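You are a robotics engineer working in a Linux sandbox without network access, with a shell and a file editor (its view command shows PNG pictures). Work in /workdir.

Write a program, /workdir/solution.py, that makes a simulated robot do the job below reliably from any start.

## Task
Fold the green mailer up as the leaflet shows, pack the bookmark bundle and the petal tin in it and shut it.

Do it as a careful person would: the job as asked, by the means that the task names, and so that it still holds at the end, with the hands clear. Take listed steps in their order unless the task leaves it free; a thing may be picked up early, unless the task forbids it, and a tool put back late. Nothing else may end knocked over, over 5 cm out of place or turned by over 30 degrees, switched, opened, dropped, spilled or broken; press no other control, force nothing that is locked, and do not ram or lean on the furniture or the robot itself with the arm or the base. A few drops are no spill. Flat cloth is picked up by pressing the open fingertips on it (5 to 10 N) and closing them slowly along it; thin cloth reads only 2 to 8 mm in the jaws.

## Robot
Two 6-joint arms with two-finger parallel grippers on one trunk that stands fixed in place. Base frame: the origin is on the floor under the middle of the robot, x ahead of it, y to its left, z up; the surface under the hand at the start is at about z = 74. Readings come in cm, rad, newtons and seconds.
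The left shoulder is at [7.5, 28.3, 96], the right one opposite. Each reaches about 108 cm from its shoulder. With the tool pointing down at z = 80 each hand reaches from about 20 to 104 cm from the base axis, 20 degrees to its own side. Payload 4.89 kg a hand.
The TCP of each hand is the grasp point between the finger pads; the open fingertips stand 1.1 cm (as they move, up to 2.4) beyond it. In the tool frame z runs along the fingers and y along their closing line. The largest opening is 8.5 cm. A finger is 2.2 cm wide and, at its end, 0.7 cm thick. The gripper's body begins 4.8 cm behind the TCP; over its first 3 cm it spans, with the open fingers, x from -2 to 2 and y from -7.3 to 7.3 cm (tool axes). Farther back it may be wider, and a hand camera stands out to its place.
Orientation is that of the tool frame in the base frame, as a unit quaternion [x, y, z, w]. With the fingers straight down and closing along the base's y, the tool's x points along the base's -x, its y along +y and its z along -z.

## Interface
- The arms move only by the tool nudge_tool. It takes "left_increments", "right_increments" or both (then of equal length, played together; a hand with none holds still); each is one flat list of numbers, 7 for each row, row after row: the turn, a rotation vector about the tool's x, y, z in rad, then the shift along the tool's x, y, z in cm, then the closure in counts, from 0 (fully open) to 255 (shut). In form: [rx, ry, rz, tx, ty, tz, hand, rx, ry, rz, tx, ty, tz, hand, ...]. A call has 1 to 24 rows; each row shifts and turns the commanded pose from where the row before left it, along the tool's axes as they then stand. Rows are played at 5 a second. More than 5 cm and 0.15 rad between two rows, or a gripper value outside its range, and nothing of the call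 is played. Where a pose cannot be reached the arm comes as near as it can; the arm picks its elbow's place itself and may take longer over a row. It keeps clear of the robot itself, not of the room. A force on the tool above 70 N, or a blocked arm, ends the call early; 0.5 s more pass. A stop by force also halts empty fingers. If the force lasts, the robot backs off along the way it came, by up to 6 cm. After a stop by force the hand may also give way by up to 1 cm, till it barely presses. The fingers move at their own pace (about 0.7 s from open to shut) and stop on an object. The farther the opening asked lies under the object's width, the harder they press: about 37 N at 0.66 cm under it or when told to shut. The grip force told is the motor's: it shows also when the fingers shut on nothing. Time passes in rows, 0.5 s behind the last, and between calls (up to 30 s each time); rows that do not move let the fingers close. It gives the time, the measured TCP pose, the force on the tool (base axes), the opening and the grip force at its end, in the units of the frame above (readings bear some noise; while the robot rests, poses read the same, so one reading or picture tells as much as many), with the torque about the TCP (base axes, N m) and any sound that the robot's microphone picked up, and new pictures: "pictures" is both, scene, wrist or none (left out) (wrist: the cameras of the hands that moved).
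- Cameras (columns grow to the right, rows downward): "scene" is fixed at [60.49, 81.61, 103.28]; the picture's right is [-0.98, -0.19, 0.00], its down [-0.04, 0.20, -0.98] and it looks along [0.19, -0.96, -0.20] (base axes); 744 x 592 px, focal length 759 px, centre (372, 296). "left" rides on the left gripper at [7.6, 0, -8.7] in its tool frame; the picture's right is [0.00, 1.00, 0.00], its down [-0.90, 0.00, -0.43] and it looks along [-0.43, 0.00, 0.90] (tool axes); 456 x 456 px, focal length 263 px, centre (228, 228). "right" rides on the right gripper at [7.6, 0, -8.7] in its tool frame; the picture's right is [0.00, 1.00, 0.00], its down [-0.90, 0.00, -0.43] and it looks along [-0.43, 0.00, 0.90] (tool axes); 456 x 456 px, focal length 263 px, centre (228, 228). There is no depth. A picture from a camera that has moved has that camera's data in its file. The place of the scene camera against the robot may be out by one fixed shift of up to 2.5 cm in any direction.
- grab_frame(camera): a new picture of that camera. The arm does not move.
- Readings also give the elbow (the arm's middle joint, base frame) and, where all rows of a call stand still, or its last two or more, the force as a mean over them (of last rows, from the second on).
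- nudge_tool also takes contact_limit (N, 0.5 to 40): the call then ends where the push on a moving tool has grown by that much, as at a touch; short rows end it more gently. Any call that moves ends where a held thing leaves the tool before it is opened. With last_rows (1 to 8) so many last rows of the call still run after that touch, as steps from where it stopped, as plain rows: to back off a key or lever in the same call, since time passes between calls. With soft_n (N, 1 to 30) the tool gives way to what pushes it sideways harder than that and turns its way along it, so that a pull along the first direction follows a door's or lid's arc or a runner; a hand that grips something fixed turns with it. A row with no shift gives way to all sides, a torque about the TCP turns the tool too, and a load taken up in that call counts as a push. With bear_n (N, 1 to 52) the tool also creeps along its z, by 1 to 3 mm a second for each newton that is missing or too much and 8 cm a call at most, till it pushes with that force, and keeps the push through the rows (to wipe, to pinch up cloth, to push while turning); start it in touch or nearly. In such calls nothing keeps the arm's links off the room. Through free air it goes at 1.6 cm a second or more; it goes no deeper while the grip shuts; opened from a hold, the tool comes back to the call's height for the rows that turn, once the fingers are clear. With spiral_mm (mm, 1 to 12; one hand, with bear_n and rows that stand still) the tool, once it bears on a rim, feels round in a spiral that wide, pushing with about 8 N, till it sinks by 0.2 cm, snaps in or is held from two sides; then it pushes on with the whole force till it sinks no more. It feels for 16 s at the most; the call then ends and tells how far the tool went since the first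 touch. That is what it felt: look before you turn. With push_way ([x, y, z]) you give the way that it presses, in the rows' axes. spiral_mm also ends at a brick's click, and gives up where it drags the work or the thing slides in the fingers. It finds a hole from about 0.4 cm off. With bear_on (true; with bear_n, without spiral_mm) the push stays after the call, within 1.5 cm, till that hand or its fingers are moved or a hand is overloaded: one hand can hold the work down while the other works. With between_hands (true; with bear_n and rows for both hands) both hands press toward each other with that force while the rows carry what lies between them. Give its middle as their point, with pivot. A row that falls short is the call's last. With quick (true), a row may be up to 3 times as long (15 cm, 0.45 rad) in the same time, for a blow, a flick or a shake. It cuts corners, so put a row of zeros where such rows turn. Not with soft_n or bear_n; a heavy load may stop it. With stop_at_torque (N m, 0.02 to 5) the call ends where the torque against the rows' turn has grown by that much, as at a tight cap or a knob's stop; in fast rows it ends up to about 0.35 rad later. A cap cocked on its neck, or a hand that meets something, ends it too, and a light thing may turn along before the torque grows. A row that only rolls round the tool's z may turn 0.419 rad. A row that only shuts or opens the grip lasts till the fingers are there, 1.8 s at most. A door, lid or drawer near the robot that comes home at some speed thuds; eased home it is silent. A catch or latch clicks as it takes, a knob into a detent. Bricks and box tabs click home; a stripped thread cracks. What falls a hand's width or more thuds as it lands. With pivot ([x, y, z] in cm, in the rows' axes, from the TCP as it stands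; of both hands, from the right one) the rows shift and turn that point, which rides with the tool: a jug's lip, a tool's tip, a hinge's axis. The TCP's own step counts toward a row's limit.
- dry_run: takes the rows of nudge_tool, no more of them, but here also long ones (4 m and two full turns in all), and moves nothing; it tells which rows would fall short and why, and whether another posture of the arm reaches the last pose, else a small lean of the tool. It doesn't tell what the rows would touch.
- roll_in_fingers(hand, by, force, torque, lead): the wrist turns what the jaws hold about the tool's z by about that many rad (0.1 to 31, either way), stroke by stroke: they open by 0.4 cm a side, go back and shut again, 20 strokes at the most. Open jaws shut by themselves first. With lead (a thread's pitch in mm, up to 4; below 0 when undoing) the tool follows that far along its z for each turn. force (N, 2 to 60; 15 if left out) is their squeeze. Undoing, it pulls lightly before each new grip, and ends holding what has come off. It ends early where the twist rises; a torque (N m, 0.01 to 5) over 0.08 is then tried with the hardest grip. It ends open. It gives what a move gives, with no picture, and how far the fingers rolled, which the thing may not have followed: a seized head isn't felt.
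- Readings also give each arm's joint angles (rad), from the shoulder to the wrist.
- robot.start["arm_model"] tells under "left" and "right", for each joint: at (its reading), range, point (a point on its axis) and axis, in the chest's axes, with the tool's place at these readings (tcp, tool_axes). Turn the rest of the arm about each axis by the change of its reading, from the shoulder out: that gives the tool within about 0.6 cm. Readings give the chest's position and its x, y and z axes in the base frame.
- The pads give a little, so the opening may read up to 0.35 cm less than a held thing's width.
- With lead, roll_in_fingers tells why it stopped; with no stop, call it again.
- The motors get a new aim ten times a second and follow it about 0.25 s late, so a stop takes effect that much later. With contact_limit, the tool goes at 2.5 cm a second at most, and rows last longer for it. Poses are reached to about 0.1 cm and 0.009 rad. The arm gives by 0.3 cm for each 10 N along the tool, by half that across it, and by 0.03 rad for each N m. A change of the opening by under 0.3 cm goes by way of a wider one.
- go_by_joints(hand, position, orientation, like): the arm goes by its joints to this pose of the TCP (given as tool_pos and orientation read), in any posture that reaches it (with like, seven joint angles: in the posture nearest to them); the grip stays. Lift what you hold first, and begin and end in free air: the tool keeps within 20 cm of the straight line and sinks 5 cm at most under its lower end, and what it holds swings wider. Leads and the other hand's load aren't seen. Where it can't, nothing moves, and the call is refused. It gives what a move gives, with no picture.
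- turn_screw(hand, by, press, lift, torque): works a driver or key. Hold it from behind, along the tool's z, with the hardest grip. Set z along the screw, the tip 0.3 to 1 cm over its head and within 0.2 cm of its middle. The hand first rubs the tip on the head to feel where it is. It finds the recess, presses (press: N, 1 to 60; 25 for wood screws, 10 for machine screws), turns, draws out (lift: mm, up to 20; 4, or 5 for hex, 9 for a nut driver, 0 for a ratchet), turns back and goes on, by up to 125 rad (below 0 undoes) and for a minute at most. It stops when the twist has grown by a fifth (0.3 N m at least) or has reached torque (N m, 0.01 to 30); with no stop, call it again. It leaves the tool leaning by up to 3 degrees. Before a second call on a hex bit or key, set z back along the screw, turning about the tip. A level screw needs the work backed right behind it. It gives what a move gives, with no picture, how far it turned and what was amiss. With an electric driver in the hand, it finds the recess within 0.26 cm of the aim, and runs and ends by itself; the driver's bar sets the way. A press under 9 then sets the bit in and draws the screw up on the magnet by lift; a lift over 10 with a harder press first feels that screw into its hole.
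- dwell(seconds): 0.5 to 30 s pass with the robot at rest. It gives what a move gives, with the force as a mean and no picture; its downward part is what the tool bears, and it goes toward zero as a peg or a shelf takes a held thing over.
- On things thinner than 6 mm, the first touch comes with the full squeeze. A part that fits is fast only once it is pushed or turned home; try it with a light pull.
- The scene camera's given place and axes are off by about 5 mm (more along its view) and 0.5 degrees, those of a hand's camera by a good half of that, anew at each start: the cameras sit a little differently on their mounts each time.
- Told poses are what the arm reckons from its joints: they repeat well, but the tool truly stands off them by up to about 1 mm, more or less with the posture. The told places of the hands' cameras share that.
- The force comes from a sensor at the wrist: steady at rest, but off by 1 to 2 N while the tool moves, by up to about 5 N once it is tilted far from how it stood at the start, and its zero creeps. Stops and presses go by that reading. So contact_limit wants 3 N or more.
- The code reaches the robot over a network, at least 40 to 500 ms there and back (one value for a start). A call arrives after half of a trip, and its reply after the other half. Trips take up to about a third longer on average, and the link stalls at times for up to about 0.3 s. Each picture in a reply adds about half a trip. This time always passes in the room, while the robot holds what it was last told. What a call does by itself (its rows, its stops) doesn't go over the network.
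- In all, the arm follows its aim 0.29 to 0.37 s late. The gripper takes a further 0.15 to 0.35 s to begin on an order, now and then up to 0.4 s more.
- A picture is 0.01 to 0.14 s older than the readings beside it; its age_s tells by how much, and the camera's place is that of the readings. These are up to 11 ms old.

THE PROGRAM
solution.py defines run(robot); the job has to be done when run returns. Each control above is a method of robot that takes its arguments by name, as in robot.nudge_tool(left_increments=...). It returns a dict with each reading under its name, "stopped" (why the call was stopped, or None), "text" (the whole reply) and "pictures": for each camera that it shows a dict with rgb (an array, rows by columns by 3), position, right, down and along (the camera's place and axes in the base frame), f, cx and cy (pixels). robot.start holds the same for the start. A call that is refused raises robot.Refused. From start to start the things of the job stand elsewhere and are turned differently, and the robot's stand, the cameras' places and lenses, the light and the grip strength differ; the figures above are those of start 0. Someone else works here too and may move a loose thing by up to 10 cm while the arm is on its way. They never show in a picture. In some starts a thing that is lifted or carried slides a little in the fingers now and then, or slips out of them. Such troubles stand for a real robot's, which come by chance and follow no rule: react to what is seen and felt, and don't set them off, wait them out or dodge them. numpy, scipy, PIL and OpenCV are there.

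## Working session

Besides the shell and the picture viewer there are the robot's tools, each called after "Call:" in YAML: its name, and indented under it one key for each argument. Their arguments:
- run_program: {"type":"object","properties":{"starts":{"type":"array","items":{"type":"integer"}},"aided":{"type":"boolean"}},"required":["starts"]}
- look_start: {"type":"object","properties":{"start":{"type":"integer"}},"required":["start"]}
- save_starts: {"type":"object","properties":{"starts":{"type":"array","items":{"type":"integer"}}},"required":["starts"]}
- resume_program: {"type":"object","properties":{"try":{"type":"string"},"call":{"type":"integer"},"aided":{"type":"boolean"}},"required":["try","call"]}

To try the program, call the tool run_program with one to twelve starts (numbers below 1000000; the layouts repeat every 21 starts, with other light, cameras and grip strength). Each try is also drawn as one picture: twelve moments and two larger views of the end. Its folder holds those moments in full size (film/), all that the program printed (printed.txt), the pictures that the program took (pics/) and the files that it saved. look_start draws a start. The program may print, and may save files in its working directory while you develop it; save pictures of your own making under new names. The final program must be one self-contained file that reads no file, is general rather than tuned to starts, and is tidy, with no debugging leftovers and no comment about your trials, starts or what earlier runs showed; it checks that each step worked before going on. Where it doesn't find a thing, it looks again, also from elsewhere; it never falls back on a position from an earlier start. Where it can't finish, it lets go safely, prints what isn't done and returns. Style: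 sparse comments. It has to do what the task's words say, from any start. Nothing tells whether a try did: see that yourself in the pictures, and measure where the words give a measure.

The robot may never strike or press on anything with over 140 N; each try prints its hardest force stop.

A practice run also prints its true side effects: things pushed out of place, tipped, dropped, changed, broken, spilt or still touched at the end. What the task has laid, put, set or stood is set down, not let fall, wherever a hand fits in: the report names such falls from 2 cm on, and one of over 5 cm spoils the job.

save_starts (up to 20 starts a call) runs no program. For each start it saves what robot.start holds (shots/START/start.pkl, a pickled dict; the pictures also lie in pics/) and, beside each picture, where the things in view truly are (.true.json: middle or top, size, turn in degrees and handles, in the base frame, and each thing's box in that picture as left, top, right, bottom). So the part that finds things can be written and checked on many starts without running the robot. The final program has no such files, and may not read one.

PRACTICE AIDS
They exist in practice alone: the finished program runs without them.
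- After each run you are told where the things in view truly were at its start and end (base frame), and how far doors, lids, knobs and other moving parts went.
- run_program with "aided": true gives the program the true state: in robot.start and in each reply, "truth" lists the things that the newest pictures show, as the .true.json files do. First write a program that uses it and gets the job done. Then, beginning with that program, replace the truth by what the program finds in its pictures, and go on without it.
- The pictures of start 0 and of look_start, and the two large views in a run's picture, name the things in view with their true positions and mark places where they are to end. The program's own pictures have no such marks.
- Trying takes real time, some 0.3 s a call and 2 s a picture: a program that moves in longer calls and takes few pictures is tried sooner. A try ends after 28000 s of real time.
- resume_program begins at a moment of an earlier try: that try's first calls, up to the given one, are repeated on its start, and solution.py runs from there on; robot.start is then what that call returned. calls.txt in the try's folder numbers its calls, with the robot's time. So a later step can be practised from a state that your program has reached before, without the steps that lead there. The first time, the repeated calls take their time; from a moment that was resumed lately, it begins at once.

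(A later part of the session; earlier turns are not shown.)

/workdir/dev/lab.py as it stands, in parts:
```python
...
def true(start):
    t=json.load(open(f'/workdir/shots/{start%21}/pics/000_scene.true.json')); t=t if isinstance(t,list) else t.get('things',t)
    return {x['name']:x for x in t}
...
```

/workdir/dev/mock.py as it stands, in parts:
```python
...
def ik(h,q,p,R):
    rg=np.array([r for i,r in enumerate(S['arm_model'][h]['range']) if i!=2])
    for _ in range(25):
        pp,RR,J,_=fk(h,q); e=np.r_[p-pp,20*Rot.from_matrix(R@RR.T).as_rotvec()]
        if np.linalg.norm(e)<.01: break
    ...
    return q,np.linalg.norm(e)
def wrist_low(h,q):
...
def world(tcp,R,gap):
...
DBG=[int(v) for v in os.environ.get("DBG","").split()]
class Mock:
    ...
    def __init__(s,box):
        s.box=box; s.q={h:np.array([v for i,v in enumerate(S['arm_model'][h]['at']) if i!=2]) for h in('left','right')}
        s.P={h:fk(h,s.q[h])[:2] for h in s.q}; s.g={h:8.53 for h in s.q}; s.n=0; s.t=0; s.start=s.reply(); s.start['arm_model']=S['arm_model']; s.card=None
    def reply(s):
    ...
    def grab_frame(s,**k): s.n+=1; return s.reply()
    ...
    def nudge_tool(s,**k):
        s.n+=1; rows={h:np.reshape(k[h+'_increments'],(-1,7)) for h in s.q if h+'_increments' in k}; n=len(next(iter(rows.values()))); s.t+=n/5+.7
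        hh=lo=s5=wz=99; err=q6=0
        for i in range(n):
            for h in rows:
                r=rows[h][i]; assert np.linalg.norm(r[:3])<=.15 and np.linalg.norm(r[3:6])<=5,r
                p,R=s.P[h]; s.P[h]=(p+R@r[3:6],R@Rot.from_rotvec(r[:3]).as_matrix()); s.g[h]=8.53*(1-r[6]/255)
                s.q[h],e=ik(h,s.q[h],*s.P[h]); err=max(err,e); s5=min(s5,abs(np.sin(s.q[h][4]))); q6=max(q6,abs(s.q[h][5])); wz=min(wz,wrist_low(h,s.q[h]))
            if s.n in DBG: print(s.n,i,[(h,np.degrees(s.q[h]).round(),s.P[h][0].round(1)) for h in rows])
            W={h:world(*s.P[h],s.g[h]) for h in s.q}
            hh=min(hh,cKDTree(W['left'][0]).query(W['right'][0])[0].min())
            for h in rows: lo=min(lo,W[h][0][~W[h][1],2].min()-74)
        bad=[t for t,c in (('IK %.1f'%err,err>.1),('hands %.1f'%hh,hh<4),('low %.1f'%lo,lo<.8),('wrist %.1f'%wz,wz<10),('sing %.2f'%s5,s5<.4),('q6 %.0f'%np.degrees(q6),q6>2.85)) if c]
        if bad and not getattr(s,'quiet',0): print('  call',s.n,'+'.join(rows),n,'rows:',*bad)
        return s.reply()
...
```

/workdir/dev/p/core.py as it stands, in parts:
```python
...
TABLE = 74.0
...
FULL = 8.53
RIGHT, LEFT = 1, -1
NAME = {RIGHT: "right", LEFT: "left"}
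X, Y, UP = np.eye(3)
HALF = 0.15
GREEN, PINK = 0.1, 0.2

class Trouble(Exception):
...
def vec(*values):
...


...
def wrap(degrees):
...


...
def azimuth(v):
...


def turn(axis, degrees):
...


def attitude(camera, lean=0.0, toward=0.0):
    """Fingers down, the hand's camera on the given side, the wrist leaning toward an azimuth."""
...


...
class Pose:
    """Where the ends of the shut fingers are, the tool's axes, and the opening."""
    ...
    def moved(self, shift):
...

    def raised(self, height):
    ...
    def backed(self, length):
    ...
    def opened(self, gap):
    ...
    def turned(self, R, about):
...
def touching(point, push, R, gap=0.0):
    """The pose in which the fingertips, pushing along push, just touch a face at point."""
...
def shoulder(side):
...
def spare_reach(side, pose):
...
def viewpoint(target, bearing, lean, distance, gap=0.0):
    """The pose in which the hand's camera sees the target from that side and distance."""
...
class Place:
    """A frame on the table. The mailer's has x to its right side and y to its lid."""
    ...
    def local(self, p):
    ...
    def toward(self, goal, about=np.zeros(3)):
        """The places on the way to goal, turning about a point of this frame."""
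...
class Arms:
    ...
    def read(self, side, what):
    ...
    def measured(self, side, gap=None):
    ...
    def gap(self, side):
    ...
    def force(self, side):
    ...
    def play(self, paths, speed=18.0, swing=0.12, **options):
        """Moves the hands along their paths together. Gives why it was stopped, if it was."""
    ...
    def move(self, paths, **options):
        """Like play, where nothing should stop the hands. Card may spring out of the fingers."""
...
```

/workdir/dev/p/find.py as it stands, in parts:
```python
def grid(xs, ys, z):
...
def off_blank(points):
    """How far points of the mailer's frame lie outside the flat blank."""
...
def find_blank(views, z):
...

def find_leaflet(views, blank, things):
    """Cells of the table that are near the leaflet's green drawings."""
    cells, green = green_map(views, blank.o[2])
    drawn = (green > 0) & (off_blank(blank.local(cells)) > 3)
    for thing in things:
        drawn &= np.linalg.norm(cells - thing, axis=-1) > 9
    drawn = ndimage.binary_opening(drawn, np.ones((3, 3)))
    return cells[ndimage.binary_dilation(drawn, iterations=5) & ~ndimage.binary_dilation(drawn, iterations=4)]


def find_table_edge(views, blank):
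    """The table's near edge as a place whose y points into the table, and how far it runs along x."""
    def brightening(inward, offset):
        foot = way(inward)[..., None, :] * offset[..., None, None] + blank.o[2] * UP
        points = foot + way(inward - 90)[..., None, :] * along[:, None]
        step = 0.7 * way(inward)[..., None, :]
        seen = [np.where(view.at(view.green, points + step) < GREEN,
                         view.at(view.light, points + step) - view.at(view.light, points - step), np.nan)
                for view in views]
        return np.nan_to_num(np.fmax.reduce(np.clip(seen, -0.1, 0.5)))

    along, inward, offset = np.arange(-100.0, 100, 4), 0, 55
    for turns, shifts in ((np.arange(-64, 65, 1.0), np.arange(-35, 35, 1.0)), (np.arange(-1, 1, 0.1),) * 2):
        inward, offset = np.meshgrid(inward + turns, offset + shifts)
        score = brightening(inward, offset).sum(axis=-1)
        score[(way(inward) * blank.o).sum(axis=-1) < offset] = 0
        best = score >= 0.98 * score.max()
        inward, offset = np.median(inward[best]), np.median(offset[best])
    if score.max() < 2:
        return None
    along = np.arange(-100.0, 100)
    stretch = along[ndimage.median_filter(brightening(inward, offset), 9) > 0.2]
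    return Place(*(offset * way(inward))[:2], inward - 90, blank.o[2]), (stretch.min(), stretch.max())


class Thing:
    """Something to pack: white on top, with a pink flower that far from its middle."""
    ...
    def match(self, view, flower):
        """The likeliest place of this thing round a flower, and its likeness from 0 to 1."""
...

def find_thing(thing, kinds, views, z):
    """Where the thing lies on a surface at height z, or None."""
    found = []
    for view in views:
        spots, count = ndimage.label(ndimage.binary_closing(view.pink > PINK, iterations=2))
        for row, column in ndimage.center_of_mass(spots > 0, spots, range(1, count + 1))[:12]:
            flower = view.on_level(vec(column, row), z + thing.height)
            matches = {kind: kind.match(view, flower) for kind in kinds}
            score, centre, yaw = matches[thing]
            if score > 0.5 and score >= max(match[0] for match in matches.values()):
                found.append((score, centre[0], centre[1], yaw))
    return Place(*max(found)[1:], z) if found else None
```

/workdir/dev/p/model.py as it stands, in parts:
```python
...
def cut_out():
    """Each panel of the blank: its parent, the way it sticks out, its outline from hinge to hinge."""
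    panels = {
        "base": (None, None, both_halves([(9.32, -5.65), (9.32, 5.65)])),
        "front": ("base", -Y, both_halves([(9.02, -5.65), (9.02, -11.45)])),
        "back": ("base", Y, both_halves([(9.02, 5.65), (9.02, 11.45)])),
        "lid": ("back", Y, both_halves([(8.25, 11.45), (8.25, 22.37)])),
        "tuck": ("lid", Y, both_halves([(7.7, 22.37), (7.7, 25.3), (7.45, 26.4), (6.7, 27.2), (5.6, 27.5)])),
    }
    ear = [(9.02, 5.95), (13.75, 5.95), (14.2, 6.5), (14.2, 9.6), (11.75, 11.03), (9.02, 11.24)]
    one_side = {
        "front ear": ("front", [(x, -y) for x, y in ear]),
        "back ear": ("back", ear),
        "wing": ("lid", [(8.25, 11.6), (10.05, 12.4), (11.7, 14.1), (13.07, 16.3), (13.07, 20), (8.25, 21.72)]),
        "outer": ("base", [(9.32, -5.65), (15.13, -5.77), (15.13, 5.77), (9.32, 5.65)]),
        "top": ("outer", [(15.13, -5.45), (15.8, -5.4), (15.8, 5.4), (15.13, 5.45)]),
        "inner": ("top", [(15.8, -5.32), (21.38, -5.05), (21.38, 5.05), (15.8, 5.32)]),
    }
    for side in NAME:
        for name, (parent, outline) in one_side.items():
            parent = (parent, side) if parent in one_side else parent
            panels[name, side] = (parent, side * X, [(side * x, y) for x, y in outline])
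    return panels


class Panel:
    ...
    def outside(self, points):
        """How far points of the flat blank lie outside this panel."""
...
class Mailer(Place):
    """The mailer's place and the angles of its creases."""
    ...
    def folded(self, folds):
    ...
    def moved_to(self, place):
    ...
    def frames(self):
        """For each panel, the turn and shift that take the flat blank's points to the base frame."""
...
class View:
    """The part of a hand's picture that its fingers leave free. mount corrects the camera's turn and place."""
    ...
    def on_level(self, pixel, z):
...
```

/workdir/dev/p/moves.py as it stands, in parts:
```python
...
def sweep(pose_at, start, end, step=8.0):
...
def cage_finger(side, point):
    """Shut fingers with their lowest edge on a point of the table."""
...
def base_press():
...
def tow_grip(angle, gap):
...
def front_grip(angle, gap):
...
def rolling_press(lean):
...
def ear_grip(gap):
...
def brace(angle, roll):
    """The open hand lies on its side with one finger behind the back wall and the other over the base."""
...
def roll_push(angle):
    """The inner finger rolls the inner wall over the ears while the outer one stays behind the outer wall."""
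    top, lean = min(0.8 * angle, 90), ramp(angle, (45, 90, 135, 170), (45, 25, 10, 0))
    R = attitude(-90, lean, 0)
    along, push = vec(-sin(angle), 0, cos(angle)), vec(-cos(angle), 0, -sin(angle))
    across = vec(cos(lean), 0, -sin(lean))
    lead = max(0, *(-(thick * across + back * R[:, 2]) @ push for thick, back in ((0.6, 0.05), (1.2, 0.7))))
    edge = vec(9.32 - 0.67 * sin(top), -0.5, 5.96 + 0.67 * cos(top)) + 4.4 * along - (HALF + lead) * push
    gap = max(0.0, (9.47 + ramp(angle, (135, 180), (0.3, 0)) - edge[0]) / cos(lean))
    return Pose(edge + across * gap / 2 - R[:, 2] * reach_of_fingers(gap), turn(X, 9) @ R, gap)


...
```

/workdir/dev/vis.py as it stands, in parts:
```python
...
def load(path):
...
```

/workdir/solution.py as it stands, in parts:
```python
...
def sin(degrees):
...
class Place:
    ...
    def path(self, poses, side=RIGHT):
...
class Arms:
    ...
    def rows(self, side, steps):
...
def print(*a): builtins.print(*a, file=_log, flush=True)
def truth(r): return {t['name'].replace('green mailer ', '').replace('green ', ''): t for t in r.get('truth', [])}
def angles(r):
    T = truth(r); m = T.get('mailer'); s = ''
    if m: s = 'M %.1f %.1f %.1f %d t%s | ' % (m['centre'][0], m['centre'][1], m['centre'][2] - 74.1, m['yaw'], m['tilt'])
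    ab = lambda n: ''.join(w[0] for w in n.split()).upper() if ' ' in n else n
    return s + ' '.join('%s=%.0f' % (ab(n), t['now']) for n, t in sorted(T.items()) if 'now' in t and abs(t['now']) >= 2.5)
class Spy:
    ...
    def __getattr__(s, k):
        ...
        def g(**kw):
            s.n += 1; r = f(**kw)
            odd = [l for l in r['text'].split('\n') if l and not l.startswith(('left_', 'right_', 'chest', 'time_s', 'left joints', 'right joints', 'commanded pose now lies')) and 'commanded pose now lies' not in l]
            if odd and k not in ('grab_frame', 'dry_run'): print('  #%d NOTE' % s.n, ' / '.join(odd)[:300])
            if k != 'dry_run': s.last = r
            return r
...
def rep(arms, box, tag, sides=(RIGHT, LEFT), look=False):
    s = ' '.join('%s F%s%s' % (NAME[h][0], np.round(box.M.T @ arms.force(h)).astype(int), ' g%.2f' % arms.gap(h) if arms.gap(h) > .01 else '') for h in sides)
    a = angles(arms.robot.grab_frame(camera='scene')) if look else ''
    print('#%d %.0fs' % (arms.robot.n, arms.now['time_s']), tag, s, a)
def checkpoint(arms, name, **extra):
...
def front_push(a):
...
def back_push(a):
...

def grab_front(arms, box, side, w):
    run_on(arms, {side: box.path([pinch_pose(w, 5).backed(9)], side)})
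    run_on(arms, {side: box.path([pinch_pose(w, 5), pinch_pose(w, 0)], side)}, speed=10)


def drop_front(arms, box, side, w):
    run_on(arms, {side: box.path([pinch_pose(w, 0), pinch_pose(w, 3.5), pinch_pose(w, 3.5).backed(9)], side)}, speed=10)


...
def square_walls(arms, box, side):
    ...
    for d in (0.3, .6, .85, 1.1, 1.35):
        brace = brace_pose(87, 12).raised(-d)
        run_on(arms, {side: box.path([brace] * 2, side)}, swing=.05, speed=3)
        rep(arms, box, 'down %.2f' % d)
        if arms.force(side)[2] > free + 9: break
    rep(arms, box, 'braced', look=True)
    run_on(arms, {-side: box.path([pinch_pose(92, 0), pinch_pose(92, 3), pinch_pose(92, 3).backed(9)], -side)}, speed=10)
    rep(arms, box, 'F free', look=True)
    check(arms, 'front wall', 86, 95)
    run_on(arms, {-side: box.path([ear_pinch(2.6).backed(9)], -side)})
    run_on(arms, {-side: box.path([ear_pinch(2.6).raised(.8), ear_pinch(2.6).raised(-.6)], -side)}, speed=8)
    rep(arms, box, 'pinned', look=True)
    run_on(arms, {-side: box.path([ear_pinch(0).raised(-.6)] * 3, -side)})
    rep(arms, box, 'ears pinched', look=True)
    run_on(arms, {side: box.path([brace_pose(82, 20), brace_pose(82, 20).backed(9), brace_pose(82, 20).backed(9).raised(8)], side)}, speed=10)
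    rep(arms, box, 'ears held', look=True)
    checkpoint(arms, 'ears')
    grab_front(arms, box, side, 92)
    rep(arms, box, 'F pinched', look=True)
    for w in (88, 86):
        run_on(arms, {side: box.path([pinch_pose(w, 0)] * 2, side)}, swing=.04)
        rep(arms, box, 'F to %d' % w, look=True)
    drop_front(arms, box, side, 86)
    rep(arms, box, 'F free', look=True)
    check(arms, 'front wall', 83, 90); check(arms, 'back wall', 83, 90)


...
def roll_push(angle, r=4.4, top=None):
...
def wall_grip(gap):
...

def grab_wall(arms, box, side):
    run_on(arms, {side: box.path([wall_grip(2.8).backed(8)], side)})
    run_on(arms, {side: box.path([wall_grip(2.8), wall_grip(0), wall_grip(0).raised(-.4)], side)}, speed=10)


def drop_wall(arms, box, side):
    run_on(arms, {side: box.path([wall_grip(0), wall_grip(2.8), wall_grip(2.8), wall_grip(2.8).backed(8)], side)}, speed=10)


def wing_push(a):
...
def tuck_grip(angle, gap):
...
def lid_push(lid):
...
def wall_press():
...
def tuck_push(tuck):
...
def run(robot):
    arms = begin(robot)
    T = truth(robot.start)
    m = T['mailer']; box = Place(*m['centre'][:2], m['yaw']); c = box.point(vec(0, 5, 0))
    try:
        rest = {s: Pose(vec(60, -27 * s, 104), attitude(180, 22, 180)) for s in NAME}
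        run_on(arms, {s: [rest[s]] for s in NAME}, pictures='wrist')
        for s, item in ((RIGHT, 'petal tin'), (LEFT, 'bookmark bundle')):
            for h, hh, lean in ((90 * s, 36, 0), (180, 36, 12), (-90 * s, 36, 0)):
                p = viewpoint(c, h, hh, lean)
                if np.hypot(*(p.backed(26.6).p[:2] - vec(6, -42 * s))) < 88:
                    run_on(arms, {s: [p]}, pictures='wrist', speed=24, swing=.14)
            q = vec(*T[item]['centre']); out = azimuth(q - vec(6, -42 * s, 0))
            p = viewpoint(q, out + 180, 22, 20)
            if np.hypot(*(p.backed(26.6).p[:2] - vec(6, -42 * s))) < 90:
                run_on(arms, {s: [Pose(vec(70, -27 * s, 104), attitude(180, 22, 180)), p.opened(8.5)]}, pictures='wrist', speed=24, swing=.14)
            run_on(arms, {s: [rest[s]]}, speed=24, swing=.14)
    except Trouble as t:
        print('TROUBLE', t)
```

```bash
cd /workdir/dev; python3 - <<'E'
s=open('p/find.py').read()
a=s.index('def find_leaflet'); b=s.index('def find_table_edge')
s=s[:a]+s[b:]
a=s.index('def find_thing')
s=s[:a]+'''def flowers(view, z, count=4):
    """The pinkest spots of a view, as points at height z."""
    pink, pixels = view.pink.copy(), np.indices(view.pink.shape)[::-1].transpose(1, 2, 0)
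    for _ in range(count):
        peak = pixels.reshape(-1, 2)[pink.argmax()]
        off = np.linalg.norm(pixels - peak, axis=-1) * np.linalg.norm(view.on_level(peak, z) - view.eye) / view.f
        if pink.max() > PINK:
            yield view.on_level(pixels[(off < 2.5) & (pink >= 0.7 * pink.max())].mean(axis=0), z)
        pink[off < 3.5] = 0


def find_thing(thing, views, z):
    """Where the thing lies on a surface at height z, or None."""
    found = [thing.match(view, flower) for view in views for flower in flowers(view, z + thing.height)]
    score, centre, yaw = max(found, key=lambda match: match[0], default=(0, None, None))
    return Place(*centre[:2], yaw, z) if score > 0.75 else None


def measure(mailer, views, loose):
    """The mailer as the views show it; loose names the creases that have just been worked."""
    spread = {name: 8.0 if name in loose else 2.0 for name in PANELS if name != "base"}
    return fit(mailer, views, dict(x=1, y=1, yaw=4, **{}) | spread)
'''
open('p/find.py','w').write(s)
s=open('p/core.py').read()
s=s.replace("GREEN, PINK = 0.1, 0.2","GREEN, PINK = 0.1, 0.12")
open('p/core.py','w').write(s)
E
cat > p/job.py <<'E'


SURVEY = [((73, 27), 32, 54), ((88, 18), 30, 48), ((58, 48), 20, 48), ((75, 50), 30, 48)]
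OVERHANG_DEPTH, TURNING_DEPTH, WORK_DEPTH = 5.5, 15.0, 9.5


class Job:
    def __init__(self, robot):
        self.arms = Arms(robot)
        self.mounts = {side: np.zeros(6) for side in NAME}
        self.level = TABLE
        self.box = self.edge = self.extent = None
        self.bundle = Thing("bookmark bundle", 13.0, 4.5, 1.7, 3.9)
        self.tin = Thing("petal tin", 5.2, 5.2, 1.9, 0.0)

    def steps(self):
        return [
            ("find the mailer and the things to pack", self.survey),
            ("make room for folding", self.make_room),
            ("bring the mailer to the table's edge", self.bring_blank),
            ("raise the front wall", self.raise_front),
            ("raise the back wall", self.raise_back),
            ("turn the ears in", self.turn_ears),
            ("roll the side walls over the ears", self.roll_sides),
            ("pack the bookmark bundle", lambda: self.pack(self.bundle, 2 * HALF)),
            ("pack the petal tin", lambda: self.pack(self.tin, 2 * HALF + self.bundle.height)),
            ("fold the lid's wings", self.fold_wings),
            ("shut the lid", self.shut_lid),
        ]

    # Moving and looking

    def work(self, paths, **options):
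        self.arms.move({side: [self.box.pose(pose, side) for pose in path] for side, path in paths.items()}, **options)

    def do(self, side, *path, **options):
        self.work({side: path}, **options)

    def press(self, side, pose, newtons):
        self.do(side, pose.raised(5), pose.raised(1))
        self.do(side, pose.raised(-newtons / 20), speed=2.5)

    def travel(self, goals):
        """Takes hands to poses high above the table, rising first."""
        paths = {}
        for side, goal in goals.items():
            aim = self.arms.aim[side]
            paths[side] = [aim.raised(max(0, self.level + 18 - aim.p[2])), goal]
        self.arms.move(paths, speed=24, swing=0.145)

    def rest(self, *sides):
        self.travel({side: Pose(vec(48, -42 * side, self.level + 24), attitude(180)) for side in sides})

    def views(self, poses):
        self.travel(poses)
        return [View(self.arms.robot.grab_frame(camera=NAME[side])["pictures"][NAME[side]], self.mounts[side])
                for side in poses]

    def views_of_box(self, sides, distance=42):
        target = self.box.point(vec(0, 3, 3))
        return self.views({side: viewpoint(target, 180 + 55 * side, 30, distance) for side in sides})

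    def look(self, expected=None, sides=NAME, distance=42):
        expected = expected or {}
        self.box = measure(self.box.folded(expected), self.views_of_box(sides, distance), expected)

    def survey_views(self):
        views = []
        for (x, y), lean, distance in SURVEY:
            views += self.views({side: viewpoint(vec(x, -y * side, self.level), 180, lean, distance) for side in NAME})
            yield views

    def work_place(self, depth, turned=0.0):
        """A place that far inside the table's edge, between the arms, with the front wall toward the robot."""
        lateral = self.edge.local(vec(70, 0, 0))[0]
        return Place(*self.edge.point(vec(lateral, depth, 0))[:2], self.edge.yaw + turned, self.level)

    # Making ready

    def survey(self):
        for views in self.survey_views():
            self.box = find_blank(views, self.level)
            self.edge, self.extent = self.box and find_table_edge(views, self.box) or (None, None)
            for thing in (self.bundle, self.tin):
                thing.place = thing.place or find_thing(thing, views[-2:], self.level)
            if self.edge and self.bundle.place and self.tin.place:
                return
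        raise Trouble("not everything is in sight")

    def route(self):
        goal = self.work_place(OVERHANG_DEPTH)
        stops = [self.box, goal]
        if abs(wrap(goal.yaw - self.box.yaw)) > 20:
            hub = self.work_place(TURNING_DEPTH).o
            stops[1:1] = [Place(*(hub - turn(UP, yaw) @ HUB)[:2], yaw, self.level) for yaw in (self.box.yaw, goal.yaw)]
        return [place for a, b in zip(stops, stops[1:]) for place in a.toward(b, HUB)]

    def room_at(self, points):
        """How far points lie from all that the mailer and the hands will sweep over."""
        work = self.work_place(WORK_DEPTH).local(points)
        room = [off_blank(place.local(points)) for place in self.route()]
        room.append(np.linalg.norm(work[..., :2], axis=-1) - 28)
        room.append(np.hypot(np.maximum(np.abs(work[..., 0]) - 34, 0), work[..., 1]) - 3)
        return np.min(room, axis=0)

    def make_room(self):
        for thing in (self.bundle, self.tin):
            side = self.nearer_hand(thing.place.o)
            spots = self.edge.point(grid(np.arange(self.extent[0] + 8, self.extent[1] - 7), np.arange(8, 30), 0))
            other = self.tin if thing is self.bundle else self.bundle
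            usable = (self.room_at(spots) > thing.length / 2 + 3) & (np.linalg.norm(spots - other.place.o, axis=-1) > 16)
            usable &= np.linalg.norm(spots - shoulder(side) + 26.6 * UP, axis=-1) < 86
            if self.room_at(thing.place.point(thing.rim)).min() > 2:
                continue
            if not usable.any():
                raise Trouble(f"no room for the {thing.name}")
            spot = min(spots[usable], key=lambda spot: np.linalg.norm(spot - thing.place.o))
            self.shift(thing, Place(*spot[:2], thing.place.yaw, self.level))

    def caged_paths(self):
        """Paths for two fingers in opposite notches of the blank, as far along its route as they can follow."""
        def follows(place, notches):
            points = {side: place.point(notch) for side, notch in notches.items()}
            return abs(wrap(azimuth(points[LEFT] - points[RIGHT]) - 90)) < 70 and all(
                spare_reach(side, cage_finger(side, point)) > 0 and self.edge.local(point)[1] > -5
                for side, point in points.items())

        def followed(notches):
            return list(itertools.takewhile(lambda place: follows(place, notches), route))

        route = self.route()
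        notches = max((dict(zip(NAME, cage[::order])) for cage in CAGES for order in (1, -1)),
                      key=lambda notches: len(followed(notches)))
        places = followed(notches)
        if len(places) < 2:
            raise Trouble("the mailer is out of reach")
        return places[-1], {side: [cage_finger(side, place.point(notch)) for place in places]
                            for side, notch in notches.items()}

    def at_the_edge(self):
        goal = self.work_place(OVERHANG_DEPTH)
        lateral, depth, _ = goal.local(self.box.o)
        return abs(lateral) < 4 and abs(depth) < 1.8 and abs(wrap(self.box.yaw - goal.yaw)) < 10

    def look_at_blank(self):
        blank = find_blank(self.views_of_box(NAME, 50), self.level)
        self.box = blank or next(filter(None, (find_blank(views, self.level) for views in self.survey_views())), None)
        if not self.box:
            raise Trouble("the mailer is out of sight")

    def bring_blank(self):
        for _ in range(8):
            self.look_at_blank()
            if self.at_the_edge():
                return self.calibrate()
            _, paths = end, _ = self.caged_paths()
            self.travel({side: path[0].raised(8) for side, path in paths.items()})
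            self.arms.move({side: [path[0].raised(1.5), path[0]] for side, path in paths.items()}, speed=8)
            self.arms.move(paths, speed=12)
            self.arms.move({side: [path[-1].raised(4)] for side, path in paths.items()})
            self.box = self.box.moved_to(end)
        raise Trouble("it doesn't follow the fingers")

    def calibrate(self):
        """Finds how the cameras sit on the hands, from views all round the flat blank."""
        views = []
        for side in NAME:
            self.rest(-side)
            for bearing, lean in ((-90 * side, 6), (180, 12), (90 * side, 6)):
                views += self.views({side: viewpoint(self.box.point(HUB), bearing, lean, 37)})
        self.box = fit(self.box, views, dict(x=2, y=2, yaw=5), list(self.mounts.values()))
        self.rest(LEFT)

    # Folding

    def raise_front(self):
        hold, start = base_press(), front_push(-28)
        self.work({LEFT: [hold.raised(8)], RIGHT: [start.moved(vec(0, -5, 12))]})
        self.press(LEFT, hold, 20)
        self.do(RIGHT, start.moved(-5 * Y), start, speed=10)
        self.do(RIGHT, *sweep(front_push, -28, 140), *[front_push(140)] * 2)
        self.do(RIGHT, *sweep(front_push, 140, 60, 12), front_push(60).moved(vec(4, -4, 8)))
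        self.do(LEFT, hold.raised(6), speed=10)
        self.look({"front": 71})

    def tow(self, goal):
        angle = self.box.folds["front"] - 3
        self.rest(RIGHT)
        self.travel({LEFT: self.box.pose(tow_grip(angle, 5).backed(9).raised(6), LEFT)})
        self.do(LEFT, tow_grip(angle, 5).backed(9), tow_grip(angle, 5), tow_grip(angle, 0), speed=10)
        self.arms.move({LEFT: [place.pose(tow_grip(angle, 0), LEFT) for place in self.box.toward(goal)]}, speed=10)
        self.box = self.box.moved_to(goal)
        self.do(LEFT, tow_grip(angle, 3.5), tow_grip(angle, 3.5).backed(9), speed=10)
        self.look({"front": angle})

    def raise_back(self):
        self.tow(self.work_place(WORK_DEPTH - 0.5, -120))
        start, leans = back_push(-6), [pose.raised(-1.1) for pose in sweep(rolling_press, 15, 48, 5)]
        self.rest(RIGHT)
        self.work({LEFT: [rolling_press(15).raised(12)], RIGHT: [start.moved(vec(0, 5, 14))]})
        self.press(LEFT, rolling_press(15), 22)
        self.work({RIGHT: [start.moved(4 * Y), start], LEFT: leans}, speed=12)
        self.do(RIGHT, *sweep(back_push, 0, 138, 5.5))
        self.do(RIGHT, *sweep(back_push, 138, 100), back_push(100).moved(8 * Y), back_push(100).moved(vec(0, 14, 12)))
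        self.do(LEFT, *leans[::-1], rolling_press(10).raised(-1.1))
        self.do(LEFT, rolling_press(10).raised(12), speed=10)
        self.look({"back": 62})
        self.tow(self.work_place(WORK_DEPTH))

    def grab_front(self, side, angle):
        self.do(side, front_grip(angle, 5).backed(9))
        self.do(side, front_grip(angle, 5), front_grip(angle, 0), speed=10)

    def drop_front(self, side, angle):
        self.do(side, front_grip(angle, 0), front_grip(angle, 3.5), front_grip(angle, 3.5).backed(9), speed=10)

    def turn_ears_of(self, side):
        self.rest(side, -side)
        self.grab_front(-side, self.box.folds["front"])
        self.do(-side, front_grip(82, 0).raised(-0.6), speed=5)
        for push, back in ((back_ear_push, 12), (front_ear_push, 8)):
            self.do(side, push(-35).backed(back), push(-35))
            self.do(side, *sweep(push, -35, 165, 9.6))
            self.do(side, *sweep(push, 165, 68, 14), push(68).backed(back))
        self.drop_front(-side, 75)
        self.look({("back ear", side): 85, ("front ear", side): 85, "front": 72, "back": 62})

    def turn_ears(self):
        for side in (LEFT, RIGHT):
            self.turn_ears_of(side)

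    def square_walls(self):
        """Leaves the left hand holding the left ears together, with both walls upright."""
        self.rest(RIGHT, LEFT)
        self.grab_front(LEFT, self.box.folds["front"])
        self.work({RIGHT: [brace(50, 19).backed(9).raised(8), brace(50, 19).backed(9)],
                   LEFT: [front_grip(92, 0).raised(-0.5)]})
        self.do(RIGHT, *sweep(lambda angle: brace(angle, 19), 50, 87, 6), speed=10)
        free = self.arms.force(RIGHT)[2]
        for depth in (0.3, 0.6, 0.85, 1.1, 1.35):
            self.do(RIGHT, *[brace(87, 12).raised(-depth)] * 2, swing=0.05, speed=3)
            if self.arms.force(RIGHT)[2] > free + 9:
                break
        self.do(LEFT, front_grip(92, 0), front_grip(92, 3), front_grip(92, 3).backed(9), speed=10)
        self.do(LEFT, ear_grip(2.6).backed(9))
        self.do(LEFT, ear_grip(2.6).raised(0.8), ear_grip(2.6).raised(-0.6), speed=8)
        self.do(LEFT, *[ear_grip(0).raised(-0.6)] * 3)
        self.do(RIGHT, brace(82, 20), brace(82, 20).backed(9), brace(82, 20).backed(9).raised(8), speed=10)
        self.grab_front(RIGHT, 92)
        self.do(RIGHT, *[front_grip(86, 0)] * 3, swing=0.04)
        self.drop_front(RIGHT, 86)
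        self.look({"front": 86, "back": 87, ("back ear", LEFT): 90, ("front ear", LEFT): 90}, [RIGHT], 32)

    def roll_side(self, side, hold, pivot):
        under = Pose(vec(20.3, -0.5, 0.65), attitude(-90, 45, 0))
        tilted = hold.turned(turn(Y, np.degrees(3.8 / (21.5 + pivot))), pivot * X)
        self.do(side, under.moved(vec(4, -4, 20)))
        self.work({side: [under.moved(vec(4, 0, 10)), under.moved(4 * X)], -side: [tilted]})
        self.do(side, under, speed=10)
        self.do(-side, hold.raised(-0.5), speed=5, swing=0.04)
        self.do(side, *sweep(flap_push, 15, 92, 6))
        self.do(side, *sweep(roll_push, 5, 180, 6.5))
        for lift in (0, 0.3, 0.6):
            self.do(side, *[roll_push(180).opened(0).raised(lift)] * 3)
            if self.arms.gap(side) < 1.1:
                break

    def latch(self, side):
        clamp = roll_push(180)
        self.do(side, *[clamp.opened(2)] * 2, clamp.opened(2).backed(7), speed=10)
        self.press(side, wall_press(), 15)
        self.do(side, wall_press().raised(4), speed=10)

    def roll_sides(self):
        self.square_walls()
        self.roll_side(RIGHT, ear_grip(0), 21.5)
        self.do(LEFT, ear_grip(0), ear_grip(2), ear_grip(2), ear_grip(2).backed(9), speed=10)
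        self.roll_side(LEFT, roll_push(180).opened(0), 9.47)
        self.latch(LEFT)
        self.latch(RIGHT)
        self.look({(name, side): 90 for name in ("outer", "top", "inner", "front ear", "back ear") for side in NAME}
                  | {"front": 90, "back": 90})

    # Packing

    @staticmethod
    def nearer_hand(point):
        return min(NAME, key=lambda side: np.linalg.norm(point - shoulder(side)))

    def spot(self, thing, side):
        """Finds the thing from close by, and searches the table for it where it has gone."""
        for _ in range(3):
            top = thing.place.point(thing.height * UP)
            home = azimuth(shoulder(side) - top)
            poses = [viewpoint(top, home, lean, 24, FULL) for lean in (5, 15, 25, 35, 45)]
            pose = next((pose for pose in poses if spare_reach(side, pose) > 0), poses[-1])
            place = find_thing(thing, self.views({side: pose}), thing.place.o[2])
            if place:
                thing.place = place
                return
            found = (find_thing(thing, views[-2:], self.level) for views in self.survey_views())
            thing.place = next(filter(None, found), thing.place)
        raise Trouble(f"the {thing.name} is out of sight")

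    @staticmethod
    def grip_of(thing, side):
        place = thing.place
        home = azimuth(shoulder(side) - place.o)
        camera = home if thing.round else min(place.yaw, place.yaw + 180, key=lambda yaw: abs(wrap(yaw - home)))
        for lean in range(0, 31, 6):
            grip = touching(place.point(0.6 * UP), -UP, attitude(camera, lean, home), thing.width)
            if spare_reach(side, grip.raised(8)) > 0:
                return grip
        raise Trouble(f"the {thing.name} is out of reach")

    def pick(self, thing, side):
        for _ in range(4):
            self.spot(thing, side)
            grip = self.grip_of(thing, side)
            self.arms.move({side: [grip.opened(FULL).raised(5)]})
            if not self.arms.play({side: [grip.opened(FULL)]}, contact_limit=6):
                self.arms.play({side: [grip.opened(0)]})
                if abs(self.arms.gap(side) - thing.width) < 0.6:
                    return
            self.arms.move({side: [self.arms.aim[side].opened(FULL), self.arms.aim[side].opened(FULL).raised(5)]})
        raise Trouble(f"the {thing.name} can't be gripped")

    def put(self, thing, side, pose, *approach):
        """Carries the held thing by way of approach and sets it down. Gives whether it got there."""
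        lost = self.arms.play({side: [*approach, pose.raised(1)]}, speed=14)
        if not lost:
            self.arms.play({side: [pose.raised(-1)]}, speed=2.5, contact_limit=4)
        free = self.arms.measured(side, thing.width + 0.8)
        self.arms.move({side: [free, free, free.raised(9)]}, speed=10)
        return not lost

    def shift(self, thing, goal):
        side = self.nearer_hand(thing.place.o)
        self.rest(-side)
        for _ in range(4):
            self.pick(thing, side)
            grip = self.arms.aim[side]
            end = grip.moved(goal.o - thing.place.o)
            if self.put(thing, side, end, grip.raised(1.2)):
                thing.place = Place(*goal.o[:2], thing.place.yaw, self.level)
                return
        raise Trouble(f"the {thing.name} keeps slipping")

    def pack(self, thing, height):
        side = self.nearer_hand(thing.place.o)
        self.rest(-side)
        self.pick(thing, side)
        grip = self.arms.aim[side]
        R = attitude(-90) if thing.round else attitude(0, 5, -90)
        end = self.box.pose(touching(vec(0, -0.1, height + 0.6), -UP, R, thing.width).opened(0), side)
        above = end.raised(8.5 - height)
        beside = above.moved(self.box.M @ vec(20 * side, -3, 0))
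        self.put(thing, side, end, grip.raised(1.2), beside.raised(-5), beside, above.moved(self.box.M @ (-1.5 * Y)), above)
        self.look()

    # Shutting

    def grab_wall(self, side):
        self.do(side, wall_grip(2.8).backed(8))
        self.do(side, wall_grip(2.8), wall_grip(0), wall_grip(0).raised(-0.4), speed=10)

    def drop_wall(self, side):
        self.do(side, wall_grip(0), wall_grip(2.8), wall_grip(2.8), wall_grip(2.8).backed(8), speed=10)

    def fold_wing(self, side):
        start = wing_push(-25)
        self.do(side, start.moved(vec(5, -8, 4)), start.moved(vec(5, 0, 2)), start)
        self.do(side, *sweep(wing_push, -25, 175, 7))
        self.do(side, *sweep(wing_push, 175, 75, 12), wing_push(75).moved(vec(3, -8, 2)))

    def fold_wings(self):
        self.rest(RIGHT, LEFT)
        self.grab_wall(LEFT)
        self.fold_wing(RIGHT)
        self.grab_wall(RIGHT)
        self.drop_wall(LEFT)
        self.fold_wing(LEFT)
        start = tuck_grip(0, 3.5)
        self.do(LEFT, start.moved(vec(8, -9, 3)), start.moved(vec(5, -4, 6)), start.moved(vec(3, 0, 6)))
        self.do(LEFT, start, start.opened(0), start.opened(0), speed=10)
        self.do(LEFT, *sweep(lambda angle: tuck_grip(angle, 0), 0, 82, 5.2))
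        end = tuck_grip(50, 3)
        self.do(LEFT, *sweep(lambda angle: tuck_grip(angle, 0), 82, 50, 7), end, end, end.backed(7), end.backed(7).raised(8))
        self.drop_wall(RIGHT)
        self.look({("wing", RIGHT): 88, ("wing", LEFT): 90, "tuck": 41, "lid": -3})

    def shut_lid(self):
        self.rest(RIGHT)
        self.press(RIGHT, wall_press(), 18)
        self.do(LEFT, tuck_push(30).raised(6), tuck_push(30))
        self.do(LEFT, *sweep(tuck_push, 30, 105), speed=8)
        self.do(LEFT, *sweep(lid_push, -3, 90, 2.7), speed=8)
        self.do(LEFT, lid_push(90).raised(8), speed=10)
        self.do(RIGHT, wall_press().raised(8), speed=10)
        self.look({"lid": 91, "tuck": 87})


def run(robot):
    job = Job(robot)
    steps = job.steps()
    for i, (_, step) in enumerate(steps):
        try:
            step()
        except (Trouble, robot.Refused) as trouble:
            print(f"Gave up: {trouble}. Not done: {'; '.join(what for what, _ in steps[i:])}.")
            return
E
sed -i 's/            _, paths = end, _ = self.caged_paths()/            end, paths = self.caged_paths()/' p/job.py
sed -i '1i import itertools\n' p/core.py
cat > p/dev.py <<'E'


import builtins, json, sys, time, traceback
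np.set_printoptions(precision=2, suppress=True, linewidth=220)
_log = open('log.txt', 'w')
def print(*a): builtins.print(*a, file=_log, flush=True)
def truth(r): return {t['name'].replace('green mailer ', '').replace('green ', ''): t for t in r.get('truth', [])}
TN = {'front': 'front wall', 'back': 'back wall', 'lid': 'lid', 'tuck': 'tuck'}
for _s in NAME:
    for _a, _b in (('front ear', 'front ear'), ('back ear', 'back ear'), ('wing', 'lid wing'), ('outer', 'outer wall'), ('top', 'wall top'), ('inner', 'inner wall')): TN[_a, _s] = NAME[_s] + ' ' + _b
def ab(n): return n[0].upper() if isinstance(n, str) else ('R' if n[1] > 0 else 'L') + ''.join(w[0] for w in n[0].split())
def true_folds(T):
    out = {}
    for k, n in TN.items():
        t = T.get(n) or (next((v for m, v in T.items() if 'tuck' in m), None) if k == 'tuck' else None)
        if t and 'now' in t: out[k] = t['now']
    return out
def angles(T):
    m = T.get('mailer'); s = ''
    if m: s = 'M %.1f %.1f %.1f %d t%s | ' % (m['centre'][0], m['centre'][1], m['centre'][2] - 74.1, m['yaw'], m['tilt'])
    return s + ' '.join('%s=%.0f' % (ab(k), a) for k, a in true_folds(T).items() if abs(a) >= 2.5)
class Spy:
    def __init__(s, robot, n=0): s.r = robot; s.n = n; s.start = robot.start; s.Refused = robot.Refused; s.T = truth(robot.start); s.shots = []
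    def __getattr__(s, k):
        f = getattr(s.r, k)
        def g(**kw):
            s.n += 1; r = f(**kw)
            odd = [l for l in r['text'].split('\n') if l and not l.startswith(('left_', 'right_', 'chest', 'time_s', 'left joints', 'right joints')) and 'commanded pose now lies' not in l and not l.startswith('stops so far')]
            if odd and k not in ('grab_frame', 'dry_run'): print('  #%d NOTE' % s.n, ' / '.join(odd).replace('; the commanded pose is now the measured one', '')[:200])
            if k == 'grab_frame': s.T.update(truth(r)); s.shots.append((s.n, kw['camera']))
            else: s.T = {}
            return r
        return g
def enc(v):
    if isinstance(v, np.ndarray): return {'@': 'arr', 'v': v.tolist()}
    if isinstance(v, np.generic): return v.item()
    if isinstance(v, dict): return {'@': 'dict', 'v': [[enc(a), enc(b)] for a, b in v.items()]}
    if isinstance(v, tuple): return {'@': 'tuple', 'v': [enc(a) for a in v]}
    if isinstance(v, list): return [enc(a) for a in v]
    if isinstance(v, (Place, Pose, Thing)): return {'@': type(v).__name__, 'v': enc(v.__dict__)}
    return v
def dec(v):
    if isinstance(v, list): return [dec(a) for a in v]
    if not isinstance(v, dict): return v
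    k, v = v['@'], v['v']
    if k == 'arr': return np.array(v)
    if k == 'dict': return {dec(a): dec(b) for a, b in v}
    if k == 'tuple': return tuple(dec(v))
    o = object.__new__(globals()[k]); o.__dict__.update(dec(v)); return o
OPT = dict(trace=(), snap=(), fix=False, until=99)
class DevJob(Job):
    def say(s, *a): print('#%d %.0fs' % (s.arms.robot.n, s.arms.now['time_s']), *a)
    def where(s):
        f = sys._getframe(2)
        while f.f_code.co_name in ('work', 'do', 'press', 'grab_front', 'drop_front', 'look', 'grab_wall', 'drop_wall'): f = f.f_back
        return f.f_code.co_name, f.f_lineno - f.f_code.co_firstlineno
    def snap(s):
        r = s.arms.robot; return angles(truth(r.grab_frame(camera='scene')))
    def work(s, paths, **o):
        name, line = s.where()
        try: Job.work(s, paths, **o)
        finally:
            if name in OPT['trace'] or name in OPT['snap']:
                a = s.arms; t = ' '.join('%s%s F%s%s' % (NAME[h][0], '*' * (h in paths), np.round(s.box.M.T @ a.force(h)).astype(int), ' g%.2f' % a.gap(h) if a.gap(h) > .01 else '') for h in NAME)
                s.say(name, line, t, s.snap() if name in OPT['snap'] else '')
    def compare(s, tag):
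        T = s.arms.robot.T; m = T.get('mailer'); b = s.box
        if not m: return s.say(tag, 'est %.1f %.1f %.0f' % (*b.o[:2], b.yaw), ' '.join('%s=%.0f' % (ab(k), a) for k, a in b.folds.items() if abs(a) > 4))
        e = b.M.T @ (b.o - m['centre']); F = true_folds(T); dy = wrap(b.yaw - m['yaw'])
        s.say(tag, angles(T), '| err %.2f %.2f %.1f' % (e[0], e[1], dy), ' '.join('%s%+.0f' % (ab(k), b.folds[k] - a) for k, a in F.items() if abs(b.folds[k] - a) > 2.5))
        if OPT['fix']:
            if np.hypot(*e[:2]) > .25 or abs(dy) > 1.6: s.box = b.moved_to(Place(*m['centre'][:2], m['yaw'], 74)); s.say('FIXED')
            s.box = s.box.folded(F)
    def look(s, *a, **k):
        name, line = s.where(); n = len(s.arms.robot.shots); before = s.box
        try: return Job.look(s, *a, **k)
        finally:
            json.dump(enc(dict(before=before, args=list(a), after=s.box, shots=s.arms.robot.shots[n:], mounts=s.mounts, truth=s.arms.robot.T, name=name)), open('look_%03d.json' % s.arms.robot.n, 'w'))
            s.compare('look ' + name)
    def look_at_blank(s): Job.look_at_blank(s); f, OPT['fix'] = OPT['fix'], False; s.compare('blank'); OPT['fix'] = f
    def calibrate(s):
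        T = s.arms.robot.T; Job.calibrate(s); s.arms.robot.T = T; s.compare('calibrated')
    def spot(s, thing, *a):
        r = Job.spot(s, thing, *a); t = s.arms.robot.T.get(thing.name); p = thing.place
        s.say('spot', thing.name, p.o, '%.0f' % p.yaw, t and ('err', p.o[:2] - t['centre'][:2], t['yaw']))
        return r
def run(robot):
    ck = globals().get('CK'); job = DevJob(Spy(robot, ck['n'] if ck else 0)); first = 0
    if ck:
        d = dec(ck['state']); job.arms.aim = d.pop('aim'); job.__dict__.update(d); first = ck['step']
    steps = job.steps()
    try:
        for i in range(first, min(len(steps), OPT['until'])):
            steps[i][1](); job.say('DONE', i, steps[i][0][:24], 'cpu %.0f' % time.process_time())
            json.dump(dict(n=job.arms.robot.n, step=i + 1, state=enc({**{k: v for k, v in job.__dict__.items() if k != 'arms'}, 'aim': job.arms.aim})), open('ck_%d.json' % (i + 1), 'w'))
    except Exception as e:
        job.say('TROUBLE', repr(e), ' < '.join('%s:%d' % (f.name, f.lineno) for f in traceback.extract_tb(e.__traceback__)[::-1]))
E
cat > mk <<'E'
#!/bin/bash
# mk "OPT updates" [run ck]   (mk final = no dev part)
cd /workdir; : > solution.py
for p in core model find moves job; do cat dev/p/$p.py >> solution.py; done
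if [ "$1" != final ]; then
cat dev/p/dev.py >> solution.py; echo "OPT.update($1)" >> solution.py
if [ -n "$2" ]; then f=$(ls runs/$2*/ck_$3.json); echo "CK = json.loads('''$(cat $f)''')" >> solution.py; python3 -c "import json;print('resume','$(basename $(dirname $f))',json.load(open('$f'))['n'])"; fi
[ -n "$EXTRA" ] && cat $EXTRA >> solution.py
fi
python3 -m py_compile solution.py
E
./mk "fix=True"; grep -h "truth\|'name'" ../runs/035_start4/printed.txt | head -0; python3 - <<'E'
import json
print([x['name'] for x in json.load(open('/workdir/shots/4/pics/000_scene.true.json'))['things']])
E
```

```text
['green mailer', 'bookmark bundle', 'green mailer inside', 'petal tin', 'green mailer right front ear', 'green mailer front wall', 'green mailer right outer wall', 'green mailer right wall top', 'green mailer right inner wall', 'green mailer right back ear', 'green mailer left front ear', 'green mailer back wall', 'green mailer left inner wall', 'green mailer left outer wall', 'green mailer left wall top', 'green mailer left back ear']
```

```bash
cd /workdir/dev; python3 - <<'E'
s=open('mock.py').read()
a=s.index("        hh=lo=s5=wz=99")
s=s[:a]+'''        hh=lo=s5=wz=cd=99; err=q6=0
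        f=sys._getframe(1); names=[]
        while f:
            if f.f_code.co_filename.endswith('solution.py'): names.append((f.f_code.co_name,f.f_lineno-f.f_code.co_firstlineno))
            f=f.f_back
        trav=any(a=='travel' for a,b in names); watch=[h for h in rows if trav or s.trav.get(h)]
        for h in rows: s.trav[h]=trav
        for i in range(n):
            for h in rows:
                r=rows[h][i]; assert np.linalg.norm(r[:3])<=.15 and np.linalg.norm(r[3:6])<=5,r
                p,R=s.P[h]; s.P[h]=(p+R@r[3:6],R@Rot.from_rotvec(r[:3]).as_matrix()); s.g[h]=max(8.53*(1-r[6]/255),s.hold)
                s.q[h],e=ik(h,s.q[h],*s.P[h]); err=max(err,e); s5=min(s5,abs(np.sin(s.q[h][4]))); q6=max(q6,abs(s.q[h][5])); wz=min(wz,wrist_low(h,s.q[h]))
            if s.n in DBG: print(s.n,i,[(h,np.degrees(s.q[h]).round(),s.P[h][0].round(1)) for h in rows])
            W={h:world(*s.P[h],s.g[h]) for h in s.q}
            hh=min(hh,cKDTree(W['left'][0][::3]).query(W['right'][0][::3],distance_upper_bound=8)[0].min())
            for h in rows: lo=min(lo,W[h][0][~W[h][1],2].min()-74)
            if s.job and s.job.box:
                for h in watch:
                    for name,(R,t) in s.job.box.frames().items():
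                        L=(W[h][0]-t)@R; cd=min(cd,np.hypot(np.maximum(s.m.PANELS[name].outside(L),0),L[:,2]-.15).min())
        bad=[t for t,c in (('IK %.1f'%err,err>.1),('hands %.1f'%hh,hh<3),('low %.1f'%lo,lo<.8),('card %.1f'%cd,cd<2),('wrist %.1f'%wz,wz<10),('sing %.2f'%s5,s5<.3),('q6 %.0f'%np.degrees(q6),q6>2.95)) if c]
        if bad and not getattr(s,'quiet',0): print('  call',s.n,'<'.join('%s:%d'%x for x in names if x[0] not in('g','play','move','work','do','run','<lambda>')),'+'.join(h[0] for h in rows),*bad)
        return s.reply()
EDGE={2:65,10:64.5,12:64.5,16:65}
def go(layout,until=99,first=0):
    import json
    sp=importlib.util.spec_from_file_location('sol','/workdir/solution.py'); m=importlib.util.module_from_spec(sp); sp.loader.exec_module(m)
    T={x['name']:x for x in json.load(open(f'/workdir/shots/{layout}/pics/000_scene.true.json'))['things']}
    for k in('left','right'): T.update({x['name']:x for x in json.load(open(f'/workdir/shots/{layout}/pics/000_{k}.true.json'))['things']})
    r=Mock([0,0,0]); r.m=m
    class J(m.Job):
        def views(s,poses): s.travel(poses); r.t+=.5*len(poses); return []
        def survey(s):
            next(s.survey_views()); t=T['green mailer']; s.box=m.Mailer(*t['centre'][:2],t['yaw'],74)
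            s.edge=m.Place(EDGE.get(layout,59.5),0,-90,74) if layout!=7 else m.Place(42.9,-42.1,-134.5,74); s.extent=(-52,52) if layout!=7 else(-69,35)
            for th in(s.bundle,s.tin): th.place=m.Place(*T[th.name]['centre'][:2],T[th.name]['yaw'],74)
        def look(s,expected=None,*a,**k):
            s.box=s.box.folded(expected or {}); f=m.measure; m.measure=lambda b,*a,**k:b
            m.Job.look(s,expected,*a,**k)
        def look_at_blank(s): s.views_of_box(m.NAME,50); print('   blank',s.box.o[:2].round(),round(s.box.yaw))
        def spot(s,thing,side):
            m.find_thing=lambda *a:thing.place; m.Job.spot(s,thing,side)
        def pick(s,thing,side): r.hold=thing.width; m.Job.pick(s,thing,side)
        def put(s,*a): v=m.Job.put(s,*a); r.hold=0; return v
        def shift(s,thing,goal): print('   shift',thing.name,thing.place.o[:2],goal.o[:2].round()); m.Job.shift(s,thing,goal)
    m.fit=lambda b,*a,**k:b
    j=J(r); r.job=j
    try:
        for i,(w,f) in enumerate(j.steps()[:until]):
            r.quiet=i<first; f()
    except m.Trouble as t: print('TROUBLE',w,t)
    print('layout',layout,'calls',r.n,'time %.0f'%r.t)
if __name__=='__main__':
    import os; os.chdir('/workdir/tmp')
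    for l in sys.argv[3:]: go(int(l),int(sys.argv[2]),int(sys.argv[1]))
'''
s=s.replace("s.card=None","s.job=None; s.hold=0; s.trav={}")
open('mock.py','w').write(s)
E
./mk final; time python3 mock.py 0 99 4
```

```text
   shift bookmark bundle [91.1 27.3] [88. 33.]
   shift petal tin [ 95.1 -18.8] [ 88. -28.]
   blank [71. -4.] -75
  call 20 bring_blank:7 l+r card 0.5
   blank [65. -0.] -90
  call 36 raise_front:4 r low -2.5 wrist 9.3
  call 37 raise_front:5 r hands 2.9 low -2.5 wrist 9.3
  call 38 raise_front:5 r hands 2.9
  call 39 raise_front:6 r hands 2.9
  call 44 tow:4<raise_back:1 l card 0.1
  call 53 raise_back:6 l+r low -2.6
  call 54 raise_back:7 r low -0.4
  call 57 raise_back:9 l low 0.3
  call 62 tow:4<raise_back:12 l card 0.1
  call 71 turn_ears_of:5<turn_ears:2 l card 0.1
  call 83 turn_ears_of:5<turn_ears:2 r card 0.1
  call 96 square_walls:6<roll_sides:1 r wrist 9.9 sing 0.25
  call 97 square_walls:9<roll_sides:1 r sing 0.24
  call 98 square_walls:9<roll_sides:1 r low 0.7 sing 0.24
  call 99 square_walls:9<roll_sides:1 r low 0.4 wrist 9.9 sing 0.24
  call 100 square_walls:9<roll_sides:1 r low 0.2 wrist 9.7 sing 0.24
  call 101 square_walls:9<roll_sides:1 r low -0.1 wrist 9.4 sing 0.24
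  call 106 square_walls:16<roll_sides:1 r sing 0.25
  call 148 travel:6<views_of_box:2<look:2<pack:10 l+r card 0.0
  call 161 fold_wing:2<fold_wings:3 r card 2.0
  call 179 press:1<shut_lid:2 r card 1.2
  call 181 shut_lid:3 l card 0.9
layout 4 calls 187 time 501
real	0m16.478s
user	0m16.303s
sys	0m0.148s
```

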